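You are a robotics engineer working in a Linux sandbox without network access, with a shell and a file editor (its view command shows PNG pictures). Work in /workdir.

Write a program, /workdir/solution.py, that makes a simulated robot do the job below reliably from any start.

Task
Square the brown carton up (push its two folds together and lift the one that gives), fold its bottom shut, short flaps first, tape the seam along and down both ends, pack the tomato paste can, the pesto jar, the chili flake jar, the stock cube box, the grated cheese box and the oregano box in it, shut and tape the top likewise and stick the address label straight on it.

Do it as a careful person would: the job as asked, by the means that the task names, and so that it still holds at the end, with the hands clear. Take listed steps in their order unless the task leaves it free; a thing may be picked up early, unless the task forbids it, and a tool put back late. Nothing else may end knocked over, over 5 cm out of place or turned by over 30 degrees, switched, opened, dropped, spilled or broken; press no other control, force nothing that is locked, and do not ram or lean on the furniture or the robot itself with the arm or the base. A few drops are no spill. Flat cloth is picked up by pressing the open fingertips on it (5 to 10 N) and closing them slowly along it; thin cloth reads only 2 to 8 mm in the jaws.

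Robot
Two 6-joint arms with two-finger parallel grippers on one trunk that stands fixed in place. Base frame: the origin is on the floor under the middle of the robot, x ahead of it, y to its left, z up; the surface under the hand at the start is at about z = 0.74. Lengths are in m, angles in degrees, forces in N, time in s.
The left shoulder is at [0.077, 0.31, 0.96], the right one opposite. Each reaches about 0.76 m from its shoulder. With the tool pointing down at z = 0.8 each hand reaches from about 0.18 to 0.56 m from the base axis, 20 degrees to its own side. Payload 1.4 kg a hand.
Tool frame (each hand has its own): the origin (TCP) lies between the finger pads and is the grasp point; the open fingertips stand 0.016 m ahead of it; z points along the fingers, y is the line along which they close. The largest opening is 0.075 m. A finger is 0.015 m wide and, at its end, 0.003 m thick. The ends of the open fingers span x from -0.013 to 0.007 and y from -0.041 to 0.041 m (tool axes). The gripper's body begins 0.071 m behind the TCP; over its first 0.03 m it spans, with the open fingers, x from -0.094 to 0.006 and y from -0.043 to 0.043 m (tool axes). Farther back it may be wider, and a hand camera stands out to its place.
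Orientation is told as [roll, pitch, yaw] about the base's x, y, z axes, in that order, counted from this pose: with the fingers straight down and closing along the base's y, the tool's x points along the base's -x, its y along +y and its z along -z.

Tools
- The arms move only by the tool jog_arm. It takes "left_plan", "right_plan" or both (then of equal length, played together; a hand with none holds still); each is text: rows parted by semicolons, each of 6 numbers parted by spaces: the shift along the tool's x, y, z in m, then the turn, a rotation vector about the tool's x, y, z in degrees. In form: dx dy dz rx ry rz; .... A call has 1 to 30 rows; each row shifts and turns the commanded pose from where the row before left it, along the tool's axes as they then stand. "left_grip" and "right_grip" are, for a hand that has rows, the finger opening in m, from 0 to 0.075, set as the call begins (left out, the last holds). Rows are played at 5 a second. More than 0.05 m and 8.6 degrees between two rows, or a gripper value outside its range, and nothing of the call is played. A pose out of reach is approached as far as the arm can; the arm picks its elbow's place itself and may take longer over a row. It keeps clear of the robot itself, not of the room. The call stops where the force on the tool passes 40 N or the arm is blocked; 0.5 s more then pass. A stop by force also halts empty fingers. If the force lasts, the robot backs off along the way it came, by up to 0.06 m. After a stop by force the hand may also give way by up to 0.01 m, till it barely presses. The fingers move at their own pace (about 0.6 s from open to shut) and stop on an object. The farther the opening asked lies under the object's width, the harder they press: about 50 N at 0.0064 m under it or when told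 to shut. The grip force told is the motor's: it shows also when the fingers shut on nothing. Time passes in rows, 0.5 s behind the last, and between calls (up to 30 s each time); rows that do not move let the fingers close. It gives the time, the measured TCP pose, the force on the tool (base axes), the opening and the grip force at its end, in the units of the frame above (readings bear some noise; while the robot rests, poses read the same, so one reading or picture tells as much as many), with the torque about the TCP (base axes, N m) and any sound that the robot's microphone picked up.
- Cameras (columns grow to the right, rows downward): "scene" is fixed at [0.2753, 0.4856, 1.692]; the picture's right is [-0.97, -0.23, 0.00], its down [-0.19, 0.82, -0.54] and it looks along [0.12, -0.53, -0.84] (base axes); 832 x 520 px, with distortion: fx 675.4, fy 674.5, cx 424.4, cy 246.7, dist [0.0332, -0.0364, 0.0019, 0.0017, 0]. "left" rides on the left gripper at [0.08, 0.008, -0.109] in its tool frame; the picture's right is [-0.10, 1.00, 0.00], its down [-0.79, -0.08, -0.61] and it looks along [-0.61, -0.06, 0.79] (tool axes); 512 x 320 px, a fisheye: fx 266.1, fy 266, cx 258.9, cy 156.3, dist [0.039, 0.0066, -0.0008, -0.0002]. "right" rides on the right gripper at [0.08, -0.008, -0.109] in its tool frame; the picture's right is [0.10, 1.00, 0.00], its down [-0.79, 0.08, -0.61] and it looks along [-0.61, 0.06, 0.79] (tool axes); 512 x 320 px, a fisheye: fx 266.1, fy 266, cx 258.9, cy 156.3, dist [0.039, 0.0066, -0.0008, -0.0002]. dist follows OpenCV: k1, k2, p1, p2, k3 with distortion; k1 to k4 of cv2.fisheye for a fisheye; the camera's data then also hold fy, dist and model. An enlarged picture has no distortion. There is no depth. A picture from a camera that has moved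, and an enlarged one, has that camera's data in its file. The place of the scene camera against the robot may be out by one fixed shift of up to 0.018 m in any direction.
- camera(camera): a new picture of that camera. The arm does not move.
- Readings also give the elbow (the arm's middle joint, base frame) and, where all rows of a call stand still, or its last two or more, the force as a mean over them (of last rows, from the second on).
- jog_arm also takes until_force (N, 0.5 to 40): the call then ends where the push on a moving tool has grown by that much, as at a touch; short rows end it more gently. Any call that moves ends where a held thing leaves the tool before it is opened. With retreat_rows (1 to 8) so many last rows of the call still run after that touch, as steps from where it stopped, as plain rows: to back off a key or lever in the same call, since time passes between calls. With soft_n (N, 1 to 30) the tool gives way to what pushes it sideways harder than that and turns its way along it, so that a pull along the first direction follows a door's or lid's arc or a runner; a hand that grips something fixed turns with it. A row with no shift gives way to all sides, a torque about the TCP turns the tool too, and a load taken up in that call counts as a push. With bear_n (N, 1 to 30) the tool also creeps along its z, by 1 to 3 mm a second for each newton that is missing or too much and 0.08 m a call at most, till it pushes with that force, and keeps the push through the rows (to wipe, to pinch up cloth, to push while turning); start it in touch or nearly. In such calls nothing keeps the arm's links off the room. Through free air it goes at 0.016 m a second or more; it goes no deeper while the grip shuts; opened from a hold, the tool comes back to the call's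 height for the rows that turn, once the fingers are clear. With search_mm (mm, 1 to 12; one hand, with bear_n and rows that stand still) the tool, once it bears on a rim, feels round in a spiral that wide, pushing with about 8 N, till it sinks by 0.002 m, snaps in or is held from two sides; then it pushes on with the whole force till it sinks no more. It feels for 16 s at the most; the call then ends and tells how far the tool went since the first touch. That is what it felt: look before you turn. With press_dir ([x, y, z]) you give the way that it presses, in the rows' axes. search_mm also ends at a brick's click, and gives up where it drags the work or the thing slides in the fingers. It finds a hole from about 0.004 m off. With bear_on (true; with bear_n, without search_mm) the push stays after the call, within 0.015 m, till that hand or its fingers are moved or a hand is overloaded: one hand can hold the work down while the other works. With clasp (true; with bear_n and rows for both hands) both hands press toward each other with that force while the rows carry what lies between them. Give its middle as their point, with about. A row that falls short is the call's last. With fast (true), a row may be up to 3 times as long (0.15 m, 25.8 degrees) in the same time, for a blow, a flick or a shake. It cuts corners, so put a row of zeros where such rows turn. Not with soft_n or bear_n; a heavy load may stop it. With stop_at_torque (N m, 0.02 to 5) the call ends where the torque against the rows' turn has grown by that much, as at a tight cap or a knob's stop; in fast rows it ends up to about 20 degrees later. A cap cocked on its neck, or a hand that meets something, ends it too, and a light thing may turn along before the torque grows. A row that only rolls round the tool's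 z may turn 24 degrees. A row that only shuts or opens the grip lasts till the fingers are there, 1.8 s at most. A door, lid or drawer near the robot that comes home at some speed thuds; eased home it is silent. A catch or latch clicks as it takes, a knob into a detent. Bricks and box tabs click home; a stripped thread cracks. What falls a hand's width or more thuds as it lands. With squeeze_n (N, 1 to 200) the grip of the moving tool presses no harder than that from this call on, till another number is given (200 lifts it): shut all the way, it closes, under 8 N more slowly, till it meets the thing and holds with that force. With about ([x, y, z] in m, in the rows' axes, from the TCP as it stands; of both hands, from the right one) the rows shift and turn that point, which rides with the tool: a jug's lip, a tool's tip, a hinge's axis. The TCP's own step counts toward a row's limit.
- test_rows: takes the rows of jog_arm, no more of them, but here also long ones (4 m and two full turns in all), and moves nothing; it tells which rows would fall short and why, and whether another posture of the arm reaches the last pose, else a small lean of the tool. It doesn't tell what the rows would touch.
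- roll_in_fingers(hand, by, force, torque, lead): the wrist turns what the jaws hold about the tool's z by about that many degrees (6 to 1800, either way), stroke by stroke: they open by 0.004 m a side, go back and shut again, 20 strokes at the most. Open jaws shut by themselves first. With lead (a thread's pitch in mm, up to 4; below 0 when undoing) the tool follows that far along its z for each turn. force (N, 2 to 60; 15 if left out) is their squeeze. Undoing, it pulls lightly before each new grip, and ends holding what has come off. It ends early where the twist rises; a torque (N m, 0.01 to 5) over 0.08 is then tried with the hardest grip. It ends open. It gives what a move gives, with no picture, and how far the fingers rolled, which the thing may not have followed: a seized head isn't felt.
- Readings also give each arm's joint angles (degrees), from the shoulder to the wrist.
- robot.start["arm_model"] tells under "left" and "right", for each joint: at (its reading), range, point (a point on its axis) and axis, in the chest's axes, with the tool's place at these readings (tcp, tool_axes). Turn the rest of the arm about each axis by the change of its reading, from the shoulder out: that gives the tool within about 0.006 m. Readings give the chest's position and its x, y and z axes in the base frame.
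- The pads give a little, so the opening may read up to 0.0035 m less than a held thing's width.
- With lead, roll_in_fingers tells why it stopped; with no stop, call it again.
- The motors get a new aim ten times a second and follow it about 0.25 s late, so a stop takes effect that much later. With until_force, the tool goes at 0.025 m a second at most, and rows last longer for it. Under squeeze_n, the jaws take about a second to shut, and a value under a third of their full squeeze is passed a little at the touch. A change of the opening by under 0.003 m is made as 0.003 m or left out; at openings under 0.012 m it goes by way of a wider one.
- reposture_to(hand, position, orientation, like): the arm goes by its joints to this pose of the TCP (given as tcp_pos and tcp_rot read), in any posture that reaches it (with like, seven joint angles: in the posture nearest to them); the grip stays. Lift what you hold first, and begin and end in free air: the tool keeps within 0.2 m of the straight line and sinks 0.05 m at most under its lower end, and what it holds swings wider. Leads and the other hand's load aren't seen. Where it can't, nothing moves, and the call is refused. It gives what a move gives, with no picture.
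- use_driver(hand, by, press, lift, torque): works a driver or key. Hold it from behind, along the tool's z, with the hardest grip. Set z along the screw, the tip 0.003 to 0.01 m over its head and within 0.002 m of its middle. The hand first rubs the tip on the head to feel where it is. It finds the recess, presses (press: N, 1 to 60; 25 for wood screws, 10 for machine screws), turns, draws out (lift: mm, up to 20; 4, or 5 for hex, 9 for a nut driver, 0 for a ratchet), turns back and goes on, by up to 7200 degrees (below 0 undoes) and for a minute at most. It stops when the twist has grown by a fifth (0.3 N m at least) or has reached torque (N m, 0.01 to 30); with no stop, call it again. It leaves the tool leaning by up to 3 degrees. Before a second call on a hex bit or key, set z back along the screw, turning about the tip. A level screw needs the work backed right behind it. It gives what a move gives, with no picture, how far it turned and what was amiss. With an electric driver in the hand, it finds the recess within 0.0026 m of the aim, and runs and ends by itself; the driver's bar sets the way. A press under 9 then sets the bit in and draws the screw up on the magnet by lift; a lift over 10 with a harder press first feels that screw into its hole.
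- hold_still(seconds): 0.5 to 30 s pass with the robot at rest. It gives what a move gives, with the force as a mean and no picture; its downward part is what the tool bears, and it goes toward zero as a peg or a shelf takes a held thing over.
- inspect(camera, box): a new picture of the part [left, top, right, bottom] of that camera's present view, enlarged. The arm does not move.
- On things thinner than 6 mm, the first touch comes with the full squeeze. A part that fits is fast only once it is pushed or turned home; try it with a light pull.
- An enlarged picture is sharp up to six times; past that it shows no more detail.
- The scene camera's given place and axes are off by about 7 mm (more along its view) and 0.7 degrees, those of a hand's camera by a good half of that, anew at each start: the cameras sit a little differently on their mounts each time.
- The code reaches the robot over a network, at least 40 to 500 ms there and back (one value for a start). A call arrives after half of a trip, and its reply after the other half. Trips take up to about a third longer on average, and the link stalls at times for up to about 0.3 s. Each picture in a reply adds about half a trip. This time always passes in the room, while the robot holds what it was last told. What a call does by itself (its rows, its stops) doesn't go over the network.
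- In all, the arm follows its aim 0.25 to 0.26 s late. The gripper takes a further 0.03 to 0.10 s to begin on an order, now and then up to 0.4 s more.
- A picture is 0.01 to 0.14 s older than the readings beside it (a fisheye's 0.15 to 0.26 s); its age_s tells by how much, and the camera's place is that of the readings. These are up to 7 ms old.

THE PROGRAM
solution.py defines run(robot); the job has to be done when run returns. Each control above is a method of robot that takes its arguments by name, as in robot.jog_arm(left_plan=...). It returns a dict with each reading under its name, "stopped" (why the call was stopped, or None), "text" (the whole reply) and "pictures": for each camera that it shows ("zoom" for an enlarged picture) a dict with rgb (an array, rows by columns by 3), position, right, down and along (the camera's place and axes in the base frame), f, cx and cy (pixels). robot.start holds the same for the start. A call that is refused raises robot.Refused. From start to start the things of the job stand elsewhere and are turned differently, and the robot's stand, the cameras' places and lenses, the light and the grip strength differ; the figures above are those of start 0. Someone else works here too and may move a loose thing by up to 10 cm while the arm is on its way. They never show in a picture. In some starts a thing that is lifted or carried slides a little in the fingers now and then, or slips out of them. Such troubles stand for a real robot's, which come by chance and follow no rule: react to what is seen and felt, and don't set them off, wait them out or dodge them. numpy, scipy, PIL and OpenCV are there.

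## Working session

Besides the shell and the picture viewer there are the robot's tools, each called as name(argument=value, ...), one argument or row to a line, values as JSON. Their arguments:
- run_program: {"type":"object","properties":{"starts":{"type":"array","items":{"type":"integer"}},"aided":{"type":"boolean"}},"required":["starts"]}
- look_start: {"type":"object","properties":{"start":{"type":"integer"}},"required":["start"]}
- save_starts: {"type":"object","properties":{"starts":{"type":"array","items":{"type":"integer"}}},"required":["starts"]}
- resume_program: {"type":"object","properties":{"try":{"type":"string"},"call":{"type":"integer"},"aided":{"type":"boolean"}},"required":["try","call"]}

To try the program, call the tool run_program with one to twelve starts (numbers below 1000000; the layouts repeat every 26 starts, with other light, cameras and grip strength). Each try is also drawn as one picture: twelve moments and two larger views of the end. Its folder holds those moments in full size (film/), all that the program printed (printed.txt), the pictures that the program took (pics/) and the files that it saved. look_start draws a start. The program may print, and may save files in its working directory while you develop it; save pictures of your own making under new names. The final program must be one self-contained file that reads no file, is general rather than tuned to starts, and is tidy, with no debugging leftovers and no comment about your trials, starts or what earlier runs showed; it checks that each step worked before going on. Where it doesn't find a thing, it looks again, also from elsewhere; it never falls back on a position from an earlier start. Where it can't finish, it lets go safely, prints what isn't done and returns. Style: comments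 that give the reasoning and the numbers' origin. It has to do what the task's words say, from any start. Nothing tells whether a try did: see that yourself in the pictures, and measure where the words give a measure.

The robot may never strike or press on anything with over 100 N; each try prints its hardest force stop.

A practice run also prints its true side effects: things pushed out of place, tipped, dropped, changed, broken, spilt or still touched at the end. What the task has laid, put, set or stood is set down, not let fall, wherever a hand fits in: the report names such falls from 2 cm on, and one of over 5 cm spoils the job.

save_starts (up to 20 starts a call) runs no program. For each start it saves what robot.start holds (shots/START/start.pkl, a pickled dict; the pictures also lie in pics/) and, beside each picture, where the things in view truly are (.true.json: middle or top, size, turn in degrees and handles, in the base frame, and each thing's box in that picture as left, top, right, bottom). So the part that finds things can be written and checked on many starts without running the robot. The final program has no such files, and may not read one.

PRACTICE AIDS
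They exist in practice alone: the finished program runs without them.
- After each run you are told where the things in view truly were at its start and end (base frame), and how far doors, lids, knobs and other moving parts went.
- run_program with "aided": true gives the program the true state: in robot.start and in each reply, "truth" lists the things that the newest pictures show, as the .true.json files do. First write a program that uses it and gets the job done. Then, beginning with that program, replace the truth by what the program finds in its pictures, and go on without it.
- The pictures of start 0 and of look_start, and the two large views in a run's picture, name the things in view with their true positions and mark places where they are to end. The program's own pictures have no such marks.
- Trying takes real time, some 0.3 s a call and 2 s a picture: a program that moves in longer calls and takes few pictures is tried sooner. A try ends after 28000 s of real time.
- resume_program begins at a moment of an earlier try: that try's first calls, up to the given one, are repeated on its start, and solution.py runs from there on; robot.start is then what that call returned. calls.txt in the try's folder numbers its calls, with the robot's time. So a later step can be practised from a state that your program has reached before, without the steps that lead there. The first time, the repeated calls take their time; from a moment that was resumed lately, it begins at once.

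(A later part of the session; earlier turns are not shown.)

run_program(
  starts=[261,262,264,266,268,278,280,282,283,284],
)

```text
start 261: the program ran to its end; ended at 1700 s after 773 calls; force stops 0; side effects: none; picture: runs/136_start261/film.png
truly, at the start (base frame, m): brown carton middle [0.462, -0.07, 0.742], turned -83.0 degrees; tomato paste can middle [0.405, 0.257, 0.78], turned -90.0 degrees; brown carton inside top [0.417, -0.075, 0.828], turned -83.0 degrees; pesto jar middle [0.503, 0.265, 0.782], turned -85.0 degrees; chili flake jar middle [0.6, 0.273, 0.784], turned -80.0 degrees; stock cube box middle [0.413, 0.157, 0.764], turned -86.0 degrees; grated cheese box middle [0.511, 0.165, 0.778], turned -81.0 degrees; oregano box middle [0.609, 0.173, 0.774], turned -87.0 degrees; address label middle [0.623, -0.432, 0.815], turned -55.0 degrees; brown carton front bottom flap middle [0.369, -0.081, 0.742], turned to 0.0 degrees (shut 90.0, open 0.0); brown carton left bottom flap middle [0.368, -0.045, 0.749], turned to 0.0 degrees (shut 90.0, open 0.0); brown carton back bottom flap middle [0.389, -0.25, 0.752], turned to 0.0 degrees (shut 90.0, open 0.0); brown carton left wall middle [0.458, -0.035, 0.749], turned to 2.0 degrees (shut 90.0, open 0.0); brown carton back wall middle [0.482, -0.238, 0.752], turned to 178.0 degrees (shut 90.0, open 0.0); brown carton left top flap middle [0.547, -0.024, 0.749], turned to 0.0 degrees (shut 90.0, open 0.0); brown carton front top flap middle [0.555, -0.059, 0.742], turned to 0.0 degrees (shut 90.0, open 0.0)
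truly, at the end (base frame, m): brown carton middle [0.604, -0.068, 0.792], turned -76.0 degrees; address label middle [0.473, -0.091, 0.845], turned 14.0 degrees; red tape gun middle [0.437, -0.587, 0.778], turned 102.0 degrees; packing board middle [0.434, -0.586, 0.744], turned -78.0 degrees; brown carton right top flap middle [0.539, -0.163, 0.839], turned to 89.8 degrees (shut 90.0, open 0.0); brown carton right wall middle [0.548, -0.205, 0.792], turned to 91.9 degrees (shut 90.0, open 0.0); brown carton back top flap middle [0.476, -0.094, 0.843], turned to 90.1 degrees (shut 90.0, open 0.0); goods board middle [0.507, 0.215, 0.744], turned -85.0 degrees; brown carton back wall middle [0.434, -0.105, 0.792], turned to 88.1 degrees (shut 90.0, open 0.0); label feeder middle [0.644, -0.417, 0.777], turned -55.0 degrees
truly, parts that move: brown carton front bottom flap turns from 90 (shut) to 0 (open) degrees: 0 at the start, 0 to 90.3 on the way, 90 at the end; brown carton left bottom flap turns from 90 (shut) to 0 (open) degrees: 0 at the start, -1 to 145.4 on the way, 89.7 at the end; brown carton back bottom flap turns from 90 (shut) to 0 (open) degrees: 0 at the start, 0 to 90.3 on the way, 90 at the end; brown carton left wall turns from 90 (shut) to 0 (open) degrees: 2 at the start, 2 to 135 on the way, 91.9 at the end; brown carton back wall turns from 90 (shut) to 0 (open) degrees: 178 at the start, 45 to 178 on the way, 88.1 at the end; brown carton left top flap turns from 90 (shut) to 0 (open) degrees: 0 at the start, 0 to 106.6 on the way, 89.8 at the end; brown carton front top flap turns from 90 (shut) to 0 (open) degrees: 0 at the start, 0 to 90.3 on the way, 90.1 at the end; brown carton right bottom flap turns from 90 (shut) to 0 (open) degrees: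 -0 at the start, -0 to 148.9 on the way, 89.7 at the end
Backing off: the fingers did not close on the chili flake jar
All done; the label lies 0 degrees off straight.

start 262: the program ran to its end; ended at 1359 s after 759 calls; force stops 0; side effects: none; picture: runs/136_start262/film.png
truly, at the start (base frame, m): brown carton middle [0.483, -0.138, 0.742], turned -103.0 degrees; tomato paste can middle [0.68, 0.115, 0.78], turned 79.0 degrees; brown carton inside top [0.439, -0.129, 0.828], turned -103.0 degrees; pesto jar middle [0.583, 0.125, 0.782], turned 84.0 degrees; chili flake jar middle [0.485, 0.134, 0.784], turned 89.0 degrees; stock cube box middle [0.69, 0.215, 0.764], turned 83.0 degrees; grated cheese box middle [0.592, 0.224, 0.778], turned 88.0 degrees; oregano box middle [0.495, 0.234, 0.774], turned 82.0 degrees; address label middle [0.614, -0.492, 0.815], turned -85.0 degrees; brown carton front bottom flap middle [0.391, -0.118, 0.742], turned to 0.0 degrees (shut 90.0, open 0.0); brown carton back bottom flap middle [0.354, -0.284, 0.752], turned to 0.0 degrees (shut 90.0, open 0.0); brown carton left bottom flap middle [0.403, -0.084, 0.749], turned to 0.0 degrees (shut 90.0, open 0.0); brown carton right bottom flap middle [0.35, -0.319, 0.745], turned to -0.0 degrees (shut 90.0, open 0.0); brown carton left wall middle [0.491, -0.104, 0.749], turned to 2.0 degrees (shut 90.0, open 0.0); brown carton back wall middle [0.446, -0.304, 0.752], turned to 178.0 degrees (shut 90.0, open 0.0); brown carton right wall middle [0.438, -0.339, 0.745], turned to 2.0 degrees (shut 90.0, open 0.0)
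truly, at the end (base frame, m): brown carton middle [0.611, -0.066, 0.792], turned -73.0 degrees; address label middle [0.488, -0.098, 0.845], turned 16.0 degrees; red tape gun middle [0.447, -0.627, 0.778], turned 95.0 degrees; packing board middle [0.444, -0.626, 0.744], turned -84.0 degrees; brown carton right top flap middle [0.552, -0.163, 0.839], turned to 89.8 degrees (shut 90.0, open 0.0); brown carton back top flap middle [0.485, -0.098, 0.843], turned to 90.1 degrees (shut 90.0, open 0.0); brown carton back wall middle [0.444, -0.111, 0.792], turned to 88.0 degrees (shut 90.0, open 0.0); brown carton right wall middle [0.563, -0.205, 0.792], turned to 92.0 degrees (shut 90.0, open 0.0)
truly, parts that move: brown carton front bottom flap turns from 90 (shut) to 0 (open) degrees: 0 at the start, 0 to 90.3 on the way, 90 at the end; brown carton back bottom flap turns from 90 (shut) to 0 (open) degrees: 0 at the start, 0 to 90.3 on the way, 90 at the end; brown carton left bottom flap turns from 90 (shut) to 0 (open) degrees: 0 at the start, -0.5 to 148.2 on the way, 89.7 at the end; brown carton right bottom flap turns from 90 (shut) to 0 (open) degrees: -0 at the start, -0 to 146.8 on the way, 89.7 at the end; brown carton left wall turns from 90 (shut) to 0 (open) degrees: 2 at the start, 2 to 135 on the way, 92 at the end; brown carton back wall turns from 90 (shut) to 0 (open) degrees: 178 at the start, 45 to 178 on the way, 88 at the end; brown carton right wall turns from 90 (shut) to 0 (open) degrees: 2 at the start, 2 to 135 on the way, 92 at the end; brown carton right top flap turns from 90 (shut) to 0 (open) degrees: -0 at the start, -0 to 109.1 on the way, 89.8 at the end
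All done; the label lies 0 degrees off straight.

start 264: the program ran to its end; ended at 1447 s after 753 calls; force stops 0; side effects: none; picture: runs/136_start264/film.png
truly, at the start (base frame, m): tomato paste can middle [0.588, 0.262, 0.78], turned 90.0 degrees; brown carton inside top [0.445, 0.06, 0.828], turned -90.0 degrees; pesto jar middle [0.49, 0.254, 0.782], turned 95.0 degrees; chili flake jar middle [0.392, 0.246, 0.784], turned 100.0 degrees; stock cube box middle [0.58, 0.362, 0.764], turned 94.0 degrees; grated cheese box middle [0.482, 0.354, 0.778], turned 99.0 degrees; oregano box middle [0.384, 0.346, 0.774], turned 93.0 degrees; address label middle [0.604, -0.345, 0.815], turned -90.0 degrees; brown carton back bottom flap middle [0.396, -0.11, 0.752], turned to 0.0 degrees (shut 90.0, open 0.0); brown carton front bottom flap middle [0.396, 0.06, 0.742], turned to 0.0 degrees (shut 90.0, open 0.0); brown carton left bottom flap middle [0.4, 0.095, 0.749], turned to 0.0 degrees (shut 90.0, open 0.0); goods board middle [0.486, 0.304, 0.744], turned 95.0 degrees; brown carton back wall middle [0.49, -0.11, 0.752], turned to 178.0 degrees (shut 90.0, open 0.0); brown carton left wall middle [0.49, 0.095, 0.749], turned to 2.0 degrees (shut 90.0, open 0.0); brown carton left top flap middle [0.58, 0.095, 0.749], turned to 0.0 degrees (shut 90.0, open 0.0); brown carton back top flap middle [0.584, -0.11, 0.752], turned to 0.0 degrees (shut 90.0, open 0.0)
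truly, at the end (base frame, m): brown carton middle [0.578, -0.108, 0.792], turned -86.0 degrees; address label middle [0.451, -0.117, 0.846], turned 4.0 degrees; red tape gun middle [0.422, -0.431, 0.778], turned 89.0 degrees; packing board middle [0.42, -0.435, 0.744], turned -90.0 degrees; brown carton right top flap middle [0.496, -0.197, 0.839], turned to 89.8 degrees (shut 90.0, open 0.0); brown carton right wall middle [0.5, -0.239, 0.792], turned to 87.8 degrees (shut 90.0, open 0.0); goods board middle [0.486, 0.304, 0.744], turned 95.0 degrees; brown carton back top flap middle [0.448, -0.124, 0.843], turned to 90.1 degrees (shut 90.0, open 0.0); brown carton back wall middle [0.405, -0.127, 0.792], turned to 92.2 degrees (shut 90.0, open 0.0); label feeder middle [0.63, -0.345, 0.777], turned -90.0 degrees; brown carton front top flap middle [0.535, -0.112, 0.843], turned to 90.1 degrees (shut 90.0, open 0.0)
truly, parts that move: brown carton back bottom flap turns from 90 (shut) to 0 (open) degrees: 0 at the start, 0 to 90.3 on the way, 90 at the end; brown carton front bottom flap turns from 90 (shut) to 0 (open) degrees: 0 at the start, 0 to 90.3 on the way, 90 at the end; brown carton left bottom flap turns from 90 (shut) to 0 (open) degrees: 0 at the start, 0 to 147.9 on the way, 89.7 at the end; brown carton back wall turns from 90 (shut) to 0 (open) degrees: 178 at the start, 45 to 178 on the way, 92.2 at the end; brown carton left wall turns from 90 (shut) to 0 (open) degrees: 2 at the start, 2 to 135 on the way, 87.8 at the end; brown carton left top flap turns from 90 (shut) to 0 (open) degrees: 0 at the start, -0.9 to 106.6 on the way, 89.8 at the end; brown carton back top flap turns from 90 (shut) to 0 (open) degrees: 0 at the start, 0 to 90.3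 on the way, 90.1 at the end; brown carton right bottom flap turns from 90 (shut) to 0 (open) degrees: -0 at the start, -0.2 to 146.7 on the way, 89.7 at the end
Backing off: the fingers did not close on the stock cube box
Backing off: the oregano box is no longer where it was
All done; the label lies 0 degrees off straight.

start 266: the program ran to its end; ended at 1463 s after 741 calls; force stops 0; side effects: none; picture: runs/136_start266/film.png
truly, at the start (base frame, m): brown carton middle [0.431, 0.081, 0.742], turned -86.0 degrees; tomato paste can middle [0.504, 0.274, 0.78], turned 80.0 degrees; brown carton inside top [0.387, 0.078, 0.828], turned -86.0 degrees; pesto jar middle [0.406, 0.282, 0.782], turned 85.0 degrees; chili flake jar middle [0.308, 0.289, 0.784], turned 90.0 degrees; stock cube box middle [0.512, 0.373, 0.764], turned 84.0 degrees; grated cheese box middle [0.414, 0.381, 0.778], turned 89.0 degrees; oregano box middle [0.316, 0.389, 0.774], turned 83.0 degrees; address label middle [0.564, -0.337, 0.815], turned -95.0 degrees; goods board middle [0.41, 0.331, 0.744], turned 85.0 degrees; brown carton front bottom flap middle [0.338, 0.074, 0.742], turned to 0.0 degrees (shut 90.0, open 0.0); brown carton left bottom flap middle [0.339, 0.11, 0.749], turned to 0.0 degrees (shut 90.0, open 0.0); brown carton back bottom flap middle [0.349, -0.095, 0.752], turned to 0.0 degrees (shut 90.0, open 0.0); brown carton right bottom flap middle [0.355, -0.13, 0.745], turned to -0.0 degrees (shut 90.0, open 0.0); brown carton left wall middle [0.429, 0.116, 0.749], turned to 2.0 degrees (shut 90.0, open 0.0); brown carton back wall middle [0.443, -0.089, 0.752], turned to 178.0 degrees (shut 90.0, open 0.0)
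truly, at the end (base frame, m): brown carton middle [0.621, -0.03, 0.792], turned -72.0 degrees; address label middle [0.501, -0.067, 0.845], turned 18.0 degrees; red tape gun middle [0.396, -0.483, 0.778], turned 78.0 degrees; packing board middle [0.39, -0.485, 0.744], turned -104.0 degrees; goods board middle [0.41, 0.331, 0.744], turned 85.0 degrees; label feeder middle [0.59, -0.34, 0.777], turned -95.0 degrees; brown carton right top flap middle [0.563, -0.13, 0.839], turned to 89.8 degrees (shut 90.0, open 0.0)
truly, parts that move: brown carton front bottom flap turns from 90 (shut) to 0 (open) degrees: 0 at the start, -1.6 to 90.3 on the way, 90 at the end; brown carton left bottom flap turns from 90 (shut) to 0 (open) degrees: 0 at the start, 0 to 148.3 on the way, 89.7 at the end; brown carton back bottom flap turns from 90 (shut) to 0 (open) degrees: 0 at the start, -1.7 to 90.3 on the way, 90 at the end; brown carton right bottom flap turns from 90 (shut) to 0 (open) degrees: -0 at the start, -0.8 to 143.7 on the way, 89.7 at the end; brown carton left wall turns from 90 (shut) to 0 (open) degrees: 2 at the start, 2 to 97.1 on the way, 91.1 at the end; brown carton back wall turns from 90 (shut) to 0 (open) degrees: 178 at the start, 45 to 178 on the way, 88.9 at the end; brown carton left top flap turns from 90 (shut) to 0 (open) degrees: 0 at the start, 0 to 106.6 on the way, 89.8 at the end; brown carton front top flap turns from 90 (shut) to 0 (open) degrees: 0 at the start, 0 to 90.3 on the way, 90.1 at the end
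Backing off: stopped in row 6 (left hand): the held thing left the tool; the commanded pose is now the measured one
All done; the label lies 0 degrees off straight.

start 268: the program ran to its end; ended at 1528 s after 791 calls; force stops 0; side effects: none; picture: runs/136_start268/film.png
truly, at the start (base frame, m): brown carton middle [0.49, -0.107, 0.742], turned -98.0 degrees; tomato paste can middle [0.621, 0.135, 0.78], turned 86.0 degrees; brown carton inside top [0.446, -0.101, 0.828], turned -98.0 degrees; pesto jar middle [0.523, 0.133, 0.782], turned 91.0 degrees; chili flake jar middle [0.425, 0.131, 0.784], turned 96.0 degrees; stock cube box middle [0.618, 0.235, 0.764], turned 90.0 degrees; grated cheese box middle [0.52, 0.233, 0.778], turned 95.0 degrees; oregano box middle [0.422, 0.231, 0.774], turned 89.0 degrees; address label middle [0.568, -0.47, 0.815], turned -89.0 degrees; brown carton front bottom flap middle [0.397, -0.094, 0.742], turned to 0.0 degrees (shut 90.0, open 0.0); brown carton back bottom flap middle [0.374, -0.263, 0.752], turned to 0.0 degrees (shut 90.0, open 0.0); brown carton left bottom flap middle [0.406, -0.06, 0.749], turned to 0.0 degrees (shut 90.0, open 0.0); brown carton right bottom flap middle [0.374, -0.298, 0.745], turned to -0.0 degrees (shut 90.0, open 0.0); brown carton back wall middle [0.467, -0.275, 0.752], turned to 178.0 degrees (shut 90.0, open 0.0); brown carton left wall middle [0.495, -0.072, 0.749], turned to 2.0 degrees (shut 90.0, open 0.0); brown carton right wall middle [0.463, -0.31, 0.745], turned to 2.0 degrees (shut 90.0, open 0.0)
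truly, at the end (base frame, m): brown carton middle [0.593, -0.075, 0.792], turned -80.0 degrees; address label middle [0.466, -0.093, 0.845], turned 10.0 degrees; red tape gun middle [0.419, -0.616, 0.778], turned 89.0 degrees; packing board middle [0.417, -0.613, 0.744], turned -90.0 degrees; brown carton right top flap middle [0.521, -0.171, 0.839], turned to 89.8 degrees (shut 90.0, open 0.0); brown carton right wall middle [0.53, -0.214, 0.792], turned to 87.8 degrees (shut 90.0, open 0.0); label feeder middle [0.594, -0.469, 0.777], turned -89.0 degrees; brown carton back top flap middle [0.466, -0.105, 0.843], turned to 90.0 degrees (shut 90.0, open 0.0); brown carton back wall middle [0.423, -0.112, 0.792], turned to 92.2 degrees (shut 90.0, open 0.0); goods board middle [0.522, 0.183, 0.744], turned 91.0 degrees
truly, parts that move: brown carton front bottom flap turns from 90 (shut) to 0 (open) degrees: 0 at the start, -0.9 to 90.3 on the way, 90 at the end; brown carton back bottom flap turns from 90 (shut) to 0 (open) degrees: 0 at the start, -0.6 to 90.3 on the way, 90 at the end; brown carton left bottom flap turns from 90 (shut) to 0 (open) degrees: 0 at the start, -1.1 to 146.8 on the way, 89.7 at the end; brown carton right bottom flap turns from 90 (shut) to 0 (open) degrees: -0 at the start, -0.7 to 147.5 on the way, 89.7 at the end; brown carton back wall turns from 90 (shut) to 0 (open) degrees: 178 at the start, 45 to 178 on the way, 92.2 at the end; brown carton left wall turns from 90 (shut) to 0 (open) degrees: 2 at the start, 2 to 99.3 on the way, 87.8 at the end; brown carton right wall turns from 90 (shut) to 0 (open) degrees: 2 at the start, 2 to 135 on the way, 87.8 at the end; brown carton front top flap turns from 90 (shut) to 0 (open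) degrees: 0 at the start, 0 to 90.3 on the way, 90.1 at the end
Backing off: the fingers did not close on the stock cube box
All done; the label lies 0 degrees off straight.

start 278: the program ran to its end; ended at 1264 s after 702 calls; force stops 1, the hardest at 44 N; side effects: none; picture: runs/136_start278/film.png
truly, at the start (base frame, m): brown carton middle [0.463, 0.039, 0.742], turned -79.0 degrees; tomato paste can middle [0.367, 0.36, 0.78], turned -95.0 degrees; brown carton inside top [0.419, 0.031, 0.828], turned -79.0 degrees; pesto jar middle [0.465, 0.36, 0.782], turned -90.0 degrees; chili flake jar middle [0.563, 0.36, 0.784], turned -85.0 degrees; stock cube box middle [0.367, 0.26, 0.764], turned -91.0 degrees; grated cheese box middle [0.465, 0.26, 0.778], turned -86.0 degrees; oregano box middle [0.563, 0.26, 0.774], turned -92.0 degrees; address label middle [0.596, -0.344, 0.815], turned -62.0 degrees; brown carton front bottom flap middle [0.371, 0.022, 0.742], turned to 0.0 degrees (shut 90.0, open 0.0); brown carton left bottom flap middle [0.368, 0.057, 0.749], turned to 0.0 degrees (shut 90.0, open 0.0); brown carton back bottom flap middle [0.403, -0.145, 0.752], turned to 0.0 degrees (shut 90.0, open 0.0); brown carton right bottom flap middle [0.413, -0.179, 0.745], turned to -0.0 degrees (shut 90.0, open 0.0); brown carton left wall middle [0.457, 0.074, 0.749], turned to 2.0 degrees (shut 90.0, open 0.0); brown carton back wall middle [0.495, -0.128, 0.752], turned to 178.0 degrees (shut 90.0, open 0.0); brown carton right wall middle [0.501, -0.163, 0.745], turned to 2.0 degrees (shut 90.0, open 0.0)
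truly, at the end (base frame, m): brown carton middle [0.626, -0.032, 0.792], turned -72.0 degrees; address label middle [0.503, -0.067, 0.846], turned 17.0 degrees; red tape gun middle [0.385, -0.47, 0.778], turned 91.0 degrees; packing board middle [0.383, -0.466, 0.744], turned -89.0 degrees; goods board middle [0.465, 0.31, 0.744], turned -90.0 degrees; label feeder middle [0.619, -0.332, 0.777], turned -62.0 degrees; brown carton right top flap middle [0.567, -0.134, 0.839], turned to 89.8 degrees (shut 90.0, open 0.0)
truly, parts that move: brown carton front bottom flap turns from 90 (shut) to 0 (open) degrees: 0 at the start, -1.5 to 90.3 on the way, 90 at the end; brown carton left bottom flap turns from 90 (shut) to 0 (open) degrees: 0 at the start, 0 to 145 on the way, 89.7 at the end; brown carton back bottom flap turns from 90 (shut) to 0 (open) degrees: 0 at the start, -1.6 to 90.3 on the way, 90 at the end; brown carton right bottom flap turns from 90 (shut) to 0 (open) degrees: -0 at the start, -1.3 to 148.7 on the way, 89.7 at the end; brown carton left wall turns from 90 (shut) to 0 (open) degrees: 2 at the start, 2 to 135 on the way, 89 at the end; brown carton back wall turns from 90 (shut) to 0 (open) degrees: 178 at the start, 45 to 178 on the way, 91 at the end; brown carton right wall turns from 90 (shut) to 0 (open) degrees: 2 at the start, 2 to 135 on the way, 89 at the end; brown carton left top flap turns from 90 (shut) to 0 (open) degrees: 0 at the start, 0 to 106.6 on the way, 89.8 at the end
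Backing off: stopped in row 9 (left hand): the force on the tool passed its limit at 44 N (the readings are from after the stop); the commanded pose is now the measured one
All done; the label lies 0 degrees off straight.

start 280: the program ran to its end; ended at 1729 s after 974 calls; force stops 1, the hardest at 47 N; side effects: none; picture: runs/136_start280/film.png
truly, at the start (base frame, m): brown carton middle [0.438, -0.092, 0.742], turned -64.0 degrees; tomato paste can middle [0.361, 0.218, 0.78], turned -93.0 degrees; brown carton inside top [0.398, -0.112, 0.828], turned -64.0 degrees; pesto jar middle [0.459, 0.221, 0.782], turned -88.0 degrees; chili flake jar middle [0.557, 0.224, 0.784], turned -83.0 degrees; stock cube box middle [0.364, 0.118, 0.764], turned -89.0 degrees; grated cheese box middle [0.462, 0.121, 0.778], turned -84.0 degrees; oregano box middle [0.56, 0.124, 0.774], turned -90.0 degrees; address label middle [0.604, -0.494, 0.815], turned -112.0 degrees; brown carton left bottom flap middle [0.342, -0.1, 0.749], turned to 0.0 degrees (shut 90.0, open 0.0); brown carton front bottom flap middle [0.354, -0.133, 0.742], turned to 0.0 degrees (shut 90.0, open 0.0); brown carton back bottom flap middle [0.428, -0.286, 0.752], turned to 0.0 degrees (shut 90.0, open 0.0); brown carton left wall middle [0.423, -0.061, 0.749], turned to 2.0 degrees (shut 90.0, open 0.0); brown carton right bottom flap middle [0.446, -0.316, 0.745], turned to -0.0 degrees (shut 90.0, open 0.0); brown carton back wall middle [0.512, -0.245, 0.752], turned to 178.0 degrees (shut 90.0, open 0.0); brown carton right wall middle [0.527, -0.277, 0.745], turned to 2.0 degrees (shut 90.0, open 0.0)
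truly, at the end (base frame, m): brown carton middle [0.581, -0.108, 0.792], turned -87.0 degrees; address label middle [0.451, -0.114, 0.845], turned 3.0 degrees; red tape gun middle [0.35, -0.63, 0.778], turned 93.0 degrees; brown carton right top flap middle [0.497, -0.193, 0.839], turned to 89.8 degrees (shut 90.0, open 0.0); brown carton right wall middle [0.5, -0.236, 0.792], turned to 88.9 degrees (shut 90.0, open 0.0); packing board middle [0.351, -0.631, 0.744], turned -87.0 degrees; brown carton back top flap middle [0.45, -0.118, 0.843], turned to 90.0 degrees (shut 90.0, open 0.0); brown carton back wall middle [0.407, -0.12, 0.792], turned to 91.1 degrees (shut 90.0, open 0.0); goods board middle [0.461, 0.171, 0.744], turned -88.0 degrees; blue t-shirt middle [0.648, 0.404, 0.784], its own corners (two of the hem, then the upper outer ends) [[0.759, 0.408, 0.743], [0.645, 0.405, 0.741], [0.748, 0.475, 0.741], [0.723, 0.345, 0.741]], the middle of its top edge [0.525, 0.436, 0.743], 12% lying open; label feeder middle [0.629, -0.506, 0.777], turned -111.0 degrees; brown carton front top flap middle [0.537, -0.11, 0.843], turned to 90.1 degrees (shut 90.0, open 0.0)
truly, parts that move: brown carton left bottom flap turns from 90 (shut) to 0 (open) degrees: 0 at the start, -0.4 to 151.5 on the way, 89.7 at the end; brown carton front bottom flap turns from 90 (shut) to 0 (open) degrees: 0 at the start, 0 to 90.4 on the way, 90 at the end; brown carton back bottom flap turns from 90 (shut) to 0 (open) degrees: 0 at the start, -1 to 90.3 on the way, 90 at the end; brown carton left wall turns from 90 (shut) to 0 (open) degrees: 2 at the start, 2 to 135 on the way, 88.9 at the end; brown carton right bottom flap turns from 90 (shut) to 0 (open) degrees: -0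 at the start, -1 to 142.7 on the way, 89.7 at the end; brown carton back wall turns from 90 (shut) to 0 (open) degrees: 178 at the start, 45 to 178 on the way, 91.1 at the end; brown carton right wall turns from 90 (shut) to 0 (open) degrees: 2 at the start, 2 to 135 on the way, 88.9 at the end; brown carton left top flap turns from 90 (shut) to 0 (open) degrees: 0 at the start, -0.5 to 106.6 on the way, 89.8 at the end
Backing off: the arms find no way to do it
Backing off: stopped in row 10 (left hand): the force on the tool passed its limit at 47 N (the readings are from after the stop); the commanded pose is now the measured one
Backing off: the tomato paste can is no longer where it was
Backing off: the tape gun has slipped in the fingers
All done; the label lies 0 degrees off straight.

start 282: the program ran to its end; ended at 1431 s after 730 calls; force stops 0; side effects: none; picture: runs/136_start282/film.png
truly, at the start (base frame, m): tomato paste can middle [0.45, 0.368, 0.78], turned -95.0 degrees; brown carton inside top [0.483, 0.031, 0.828], turned -102.0 degrees; pesto jar middle [0.548, 0.369, 0.782], turned -90.0 degrees; chili flake jar middle [0.646, 0.37, 0.784], turned -85.0 degrees; stock cube box middle [0.451, 0.268, 0.764], turned -91.0 degrees; grated cheese box middle [0.549, 0.269, 0.778], turned -86.0 degrees; oregano box middle [0.647, 0.27, 0.774], turned -92.0 degrees; address label middle [0.624, -0.357, 0.815], turned -74.0 degrees; brown carton back bottom flap middle [0.399, -0.124, 0.752], turned to 0.0 degrees (shut 90.0, open 0.0); brown carton right bottom flap middle [0.395, -0.159, 0.745], turned to -0.0 degrees (shut 90.0, open 0.0); brown carton front bottom flap middle [0.435, 0.042, 0.742], turned to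 0.0 degrees (shut 90.0, open 0.0); brown carton left bottom flap middle [0.447, 0.075, 0.749], turned to 0.0 degrees (shut 90.0, open 0.0); brown carton back wall middle [0.491, -0.144, 0.752], turned to 178.0 degrees (shut 90.0, open 0.0); brown carton right wall middle [0.483, -0.179, 0.745], turned to 2.0 degrees (shut 90.0, open 0.0); brown carton left wall middle [0.535, 0.056, 0.749], turned to 2.0 degrees (shut 90.0, open 0.0); brown carton back top flap middle [0.582, -0.164, 0.752], turned to 0.0 degrees (shut 90.0, open 0.0)
truly, at the end (base frame, m): brown carton middle [0.622, -0.058, 0.792], turned -72.0 degrees; address label middle [0.502, -0.095, 0.845], turned 17.0 degrees; red tape gun middle [0.468, -0.47, 0.778], turned 86.0 degrees; packing board middle [0.468, -0.464, 0.744], turned -94.0 degrees; goods board middle [0.548, 0.319, 0.744], turned -90.0 degrees; brown carton right top flap middle [0.563, -0.163, 0.839], turned to 89.8 degrees (shut 90.0, open 0.0); brown carton back top flap middle [0.5, -0.104, 0.843], turned to 90.1 degrees (shut 90.0, open 0.0); brown carton back wall middle [0.459, -0.117, 0.792], turned to 92.3 degrees (shut 90.0, open 0.0); brown carton right wall middle [0.577, -0.204, 0.792], turned to 87.7 degrees (shut 90.0, open 0.0)
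truly, parts that move: brown carton back bottom flap turns from 90 (shut) to 0 (open) degrees: 0 at the start, 0 to 90.3 on the way, 90 at the end; brown carton right bottom flap turns from 90 (shut) to 0 (open) degrees: -0 at the start, -1.1 to 146.3 on the way, 89.7 at the end; brown carton front bottom flap turns from 90 (shut) to 0 (open) degrees: 0 at the start, 0 to 90.3 on the way, 90 at the end; brown carton left bottom flap turns from 90 (shut) to 0 (open) degrees: 0 at the start, -1.6 to 147.8 on the way, 89.7 at the end; brown carton back wall turns from 90 (shut) to 0 (open) degrees: 178 at the start, 45 to 178 on the way, 92.3 at the end; brown carton right wall turns from 90 (shut) to 0 (open) degrees: 2 at the start, 2 to 135 on the way, 87.7 at the end; brown carton left wall turns from 90 (shut) to 0 (open) degrees: 2 at the start, 2 to 99.5 on the way, 87.7 at the end; brown carton back top flap turns from 90 (shut) to 0 (open) degrees: 0 at the start, 0 to 90.3 on the way, 90.1 at the end
All done; the label lies 0 degrees off straight.

start 283: the program ran to its end; ended at 1607 s after 776 calls; force stops 0; side effects: none; picture: runs/136_start283/film.png
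truly, at the start (base frame, m): brown carton middle [0.411, 0.076, 0.742], turned -108.0 degrees; tomato paste can middle [0.462, 0.297, 0.78], turned 91.0 degrees; brown carton inside top [0.369, 0.09, 0.828], turned -108.0 degrees; pesto jar middle [0.364, 0.286, 0.782], turned 96.0 degrees; chili flake jar middle [0.267, 0.276, 0.784], turned 101.0 degrees; stock cube box middle [0.451, 0.396, 0.764], turned 95.0 degrees; grated cheese box middle [0.354, 0.386, 0.778], turned 100.0 degrees; oregano box middle [0.256, 0.375, 0.774], turned 94.0 degrees; address label middle [0.5, -0.342, 0.815], turned -70.0 degrees; brown carton back bottom flap middle [0.27, -0.056, 0.752], turned to 0.0 degrees (shut 90.0, open 0.0); goods board middle [0.359, 0.336, 0.744], turned 96.0 degrees; brown carton back wall middle [0.359, -0.085, 0.752], turned to 178.0 degrees (shut 90.0, open 0.0); brown carton front bottom flap middle [0.322, 0.105, 0.742], turned to 0.0 degrees (shut 90.0, open 0.0); brown carton left bottom flap middle [0.337, 0.137, 0.749], turned to 0.0 degrees (shut 90.0, open 0.0); brown carton left wall middle [0.422, 0.11, 0.749], turned to 2.0 degrees (shut 90.0, open 0.0); brown carton back top flap middle [0.448, -0.114, 0.752], turned to 0.0 degrees (shut 90.0, open 0.0)
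truly, at the end (base frame, m): brown carton middle [0.627, -0.062, 0.792], turned -72.0 degrees; address label middle [0.501, -0.104, 0.846], turned 18.0 degrees; red tape gun middle [0.34, -0.484, 0.778], turned 90.0 degrees; packing board middle [0.338, -0.48, 0.744], turned -90.0 degrees; goods board middle [0.359, 0.336, 0.744], turned 96.0 degrees; label feeder middle [0.525, -0.333, 0.777], turned -70.0 degrees; blue t-shirt middle [0.598, 0.554, 0.784], its own corners (two of the hem, then the upper outer ends) [[0.709, 0.558, 0.743], [0.595, 0.555, 0.741], [0.698, 0.625, 0.741], [0.673, 0.495, 0.741]], the middle of its top edge [0.475, 0.586, 0.743], 12% lying open; red napkin middle [0.569, -0.559, 0.758], its own corners [[0.564, -0.644, 0.741], [0.482, -0.525, 0.741], [0.512, -0.513, 0.741], [0.668, -0.526, 0.741]], 29% lying open; brown carton right top flap middle [0.568, -0.164, 0.839], turned to 89.8 degrees (shut 90.0, open 0.0); brown carton back top flap middle [0.504, -0.103, 0.843], turned to 90.1 degrees (shut 90.0, open 0.0); brown carton back wall middle [0.462, -0.116, 0.792], turned to 90.7 degrees (shut 90.0, open 0.0); brown carton right wall middle [0.582, -0.205, 0.792], turned to 89.3 degrees (shut 90.0, open 0.0)
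truly, parts that move: brown carton back bottom flap turns from 90 (shut) to 0 (open) degrees: 0 at the start, 0 to 90.3 on the way, 90 at the end; brown carton back wall turns from 90 (shut) to 0 (open) degrees: 178 at the start, 45 to 178 on the way, 90.7 at the end; brown carton front bottom flap turns from 90 (shut) to 0 (open) degrees: 0 at the start, 0 to 90.3 on the way, 90 at the end; brown carton left bottom flap turns from 90 (shut) to 0 (open) degrees: 0 at the start, -1.6 to 146.5 on the way, 89.7 at the end; brown carton left wall turns from 90 (shut) to 0 (open) degrees: 2 at the start, 2 to 135 on the way, 89.3 at the end; brown carton back top flap turns from 90 (shut) to 0 (open) degrees: 0 at the start, 0 to 90.3 on the way, 90.1 at the end; brown carton right bottom flap turns from 90 (shut) to 0 (open) degrees: -0 at the start, -0.4 to 146.3 on the way, 89.7 at the end; brown carton right wall turns from 90 (shut) to 0 (open) degrees: 2 at the start, 2 to 92 on the way, 89.3 at the end
Backing off: the fingers did not close on the oregano box
All done; the label lies 0 degrees off straight.

start 284: the program ran to its end; ended at 2059 s after 1055 calls; force stops 1, the hardest at 41 N; side effects: none; picture: runs/136_start284/film.png
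truly, at the start (base frame, m): brown carton middle [0.39, 0.01, 0.742], turned -90.0 degrees; tomato paste can middle [0.317, 0.31, 0.78], turned -95.0 degrees; brown carton inside top [0.345, 0.01, 0.828], turned -90.0 degrees; pesto jar middle [0.415, 0.31, 0.782], turned -90.0 degrees; chili flake jar middle [0.513, 0.31, 0.784], turned -85.0 degrees; stock cube box middle [0.317, 0.21, 0.764], turned -91.0 degrees; grated cheese box middle [0.415, 0.21, 0.778], turned -86.0 degrees; oregano box middle [0.513, 0.21, 0.774], turned -92.0 degrees; address label middle [0.504, -0.395, 0.815], turned -90.0 degrees; brown carton back bottom flap middle [0.296, -0.16, 0.752], turned to 0.0 degrees (shut 90.0, open 0.0); goods board middle [0.415, 0.26, 0.744], turned -90.0 degrees; brown carton front bottom flap middle [0.296, 0.01, 0.742], turned to 0.0 degrees (shut 90.0, open 0.0); brown carton left bottom flap middle [0.3, 0.045, 0.749], turned to 0.0 degrees (shut 90.0, open 0.0); brown carton back wall middle [0.39, -0.16, 0.752], turned to 178.0 degrees (shut 90.0, open 0.0); brown carton left wall middle [0.39, 0.045, 0.749], turned to 2.0 degrees (shut 90.0, open 0.0); brown carton left top flap middle [0.48, 0.045, 0.749], turned to 0.0 degrees (shut 90.0, open 0.0)
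truly, at the end (base frame, m): brown carton middle [0.614, -0.063, 0.792], turned -73.0 degrees; address label middle [0.492, -0.101, 0.845], turned 18.0 degrees; red tape gun middle [0.322, -0.492, 0.778], turned 91.0 degrees; packing board middle [0.32, -0.485, 0.744], turned -90.0 degrees; goods board middle [0.415, 0.26, 0.744], turned -90.0 degrees; label feeder middle [0.53, -0.395, 0.777], turned -90.0 degrees; blue t-shirt middle [0.597, 0.505, 0.784], its own corners (two of the hem, then the upper outer ends) [[0.709, 0.508, 0.743], [0.595, 0.505, 0.741], [0.697, 0.576, 0.741], [0.673, 0.445, 0.741]], the middle of its top edge [0.474, 0.536, 0.743], 12% lying open; brown carton right top flap middle [0.553, -0.167, 0.839], turned to 89.8 degrees (shut 90.0, open 0.0); brown carton back top flap middle [0.491, -0.107, 0.843], turned to 90.1 degrees (shut 90.0, open 0.0); brown carton back wall middle [0.45, -0.12, 0.792], turned to 92.2 degrees (shut 90.0, open 0.0); brown carton right wall middle [0.568, -0.208, 0.792], turned to 87.8 degrees (shut 90.0, open 0.0); red napkin middle [0.569, -0.608, 0.758], its own corners [[0.564, -0.693, 0.741], [0.483, -0.575, 0.741], [0.512, -0.563, 0.741], [0.669, -0.575, 0.741]], 29% lying open
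truly, parts that move: brown carton back bottom flap turns from 90 (shut) to 0 (open) degrees: 0 at the start, 0 to 90.3 on the way, 90 at the end; brown carton front bottom flap turns from 90 (shut) to 0 (open) degrees: 0 at the start, 0 to 90.3 on the way, 90 at the end; brown carton left bottom flap turns from 90 (shut) to 0 (open) degrees: 0 at the start, -1 to 146.5 on the way, 89.7 at the end; brown carton back wall turns from 90 (shut) to 0 (open) degrees: 178 at the start, 45 to 178 on the way, 92.2 at the end; brown carton left wall turns from 90 (shut) to 0 (open) degrees: 2 at the start, 2 to 135 on the way, 87.8 at the end; brown carton left top flap turns from 90 (shut) to 0 (open) degrees: 0 at the start, -1.1 to 106.6 on the way, 89.8 at the end; brown carton right bottom flap turns from 90 (shut) to 0 (open) degrees: -0 at the start, -0.7 to 145.6 on the way, 89.7 at the end; brown carton right wall turns from 90 (shut) to 0 (open) degrees: 2 at the start, 2 to 135 on the way, 87.8 at the end
Looking again: no flat carton in view
Backing off: stopped in row 23 (right hand): the held thing left the tool; the commanded pose is now the measured one
Backing off: the tape gun is not to be seen
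Backing off: the tape gun is not to be seen
Backing off: the tape gun is not to be seen
Backing off: the fingertips met no carton
Backing off: the fingertips met no carton
Backing off: the left hand is held up at [0.42 0.01 0.86]
Backing off: the fingertips met no carton
Backing off: the right hand is held up at [ 0.53 -0.14  0.94]
Backing off: stopped in row 1 (left hand): the force on the tool passed its limit at 41 N (the readings are from after the stop); the commanded pose is now the measured one
All done; the label lies 0 degrees off straight.
```

```bash
cd /workdir && md5sum solution.py tmp/final_136.py && export PYTHONPATH=$PYTHONPATH:/workdir; python3 ends.py 136; ls runs | grep 136; cat ends.py
```

```text
5f3e673a3fcb80c5d16fa0772ffdcf11  solution.py
5f3e673a3fcb80c5d16fa0772ffdcf11  tmp/final_136.py
136_start261
136_start262
136_start264
136_start266
136_start268
136_start278
136_start280
136_start282
136_start283
136_start284
import sys,glob
from PIL import Image, ImageDraw
run=sys.argv[1]; ds=sorted(glob.glob('/workdir/runs/%s_start*'%run))
W,H=320,200
m=Image.new('RGB',(W*4,H*((2*len(ds)+3)//4)))
for i,d in enumerate(ds):
    im=Image.open(d+'/film.png')
    for k in range(2):
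        c=im.crop((640*k,600,640*k+640,1000)).resize((W,H)); ImageDraw.Draw(c).text((2,2),d[-3:],fill='yellow')
        j=2*i+k; m.paste(c,(j%4*W,j//4*H))
m.save('/workdir/tmp/m.png')
```

View /workdir/tmp/m.png

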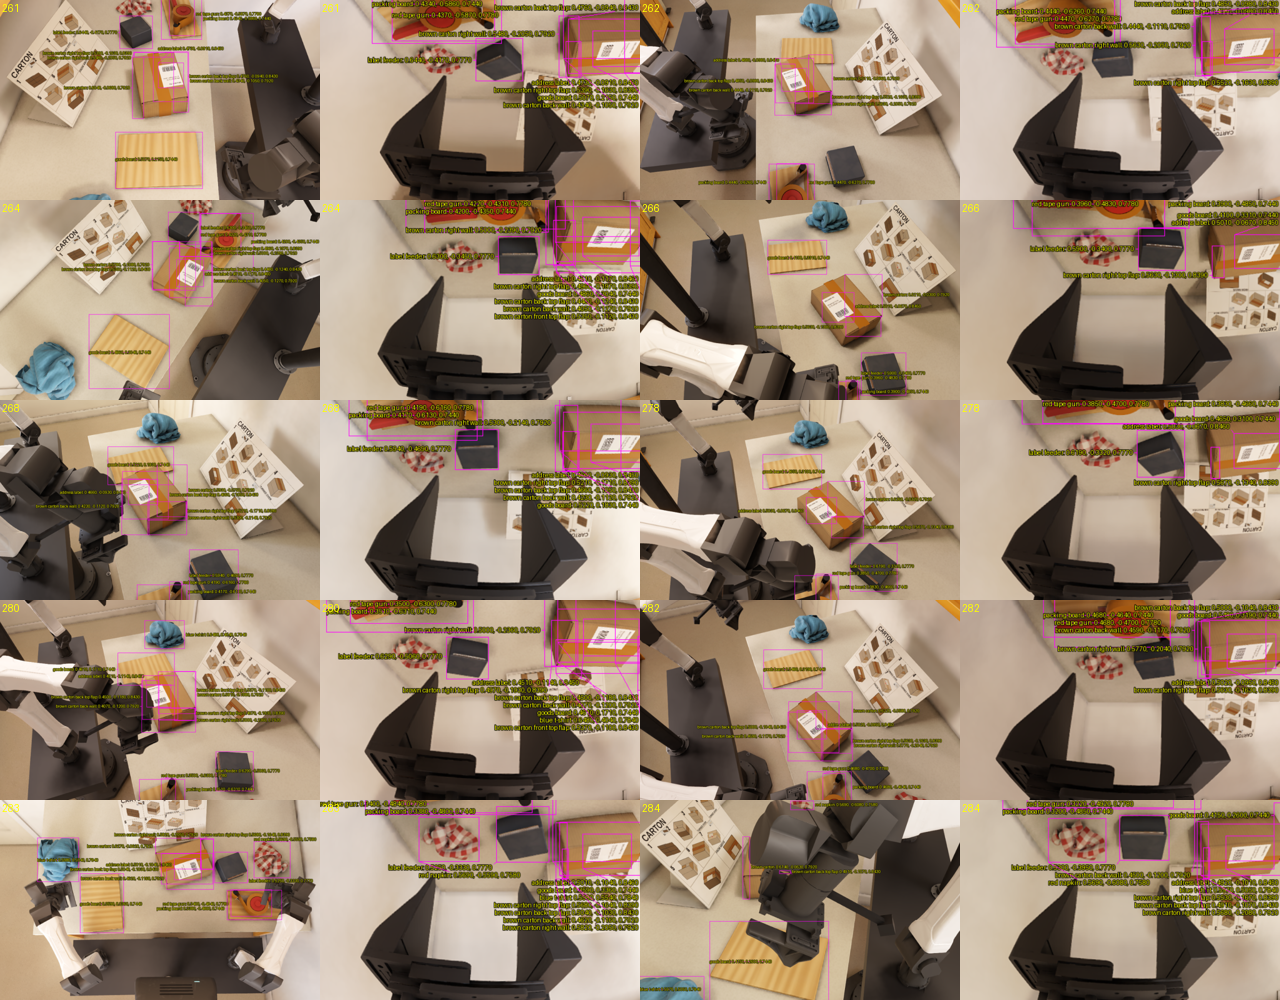

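```bash
cd /workdir && ls runs/136_start284 runs/136_start284/film; cat runs/136_start284/printed.txt | head -60; ls runs/136_start284/pics | wc -l
```

```text
runs/136_start284:
calls.txt
film
film.png
pics
printed.txt
solution.py

runs/136_start284/film:
00_0s.png
01_49s.png
02_105s.png
03_176s.png
04_278s.png
05_460s.png
06_746s.png
07_921s.png
08_1136s.png
09_1403s.png
10_1733s.png
11_2059s.png
Looking again: no flat carton in view
Backing off: stopped in row 23 (right hand): the held thing left the tool; the commanded pose is now the measured one
Backing off: the tape gun is not to be seen
Backing off: the tape gun is not to be seen
Backing off: the tape gun is not to be seen
Backing off: the fingertips met no carton
Backing off: the fingertips met no carton
Backing off: the left hand is held up at [0.42 0.01 0.86]
Backing off: the fingertips met no carton
Backing off: the right hand is held up at [ 0.53 -0.14  0.94]
Backing off: stopped in row 1 (left hand): the force on the tool passed its limit at 41 N (the readings are from after the stop); the commanded pose is now the measured one
All done; the label lies 0 degrees off straight.
372
```

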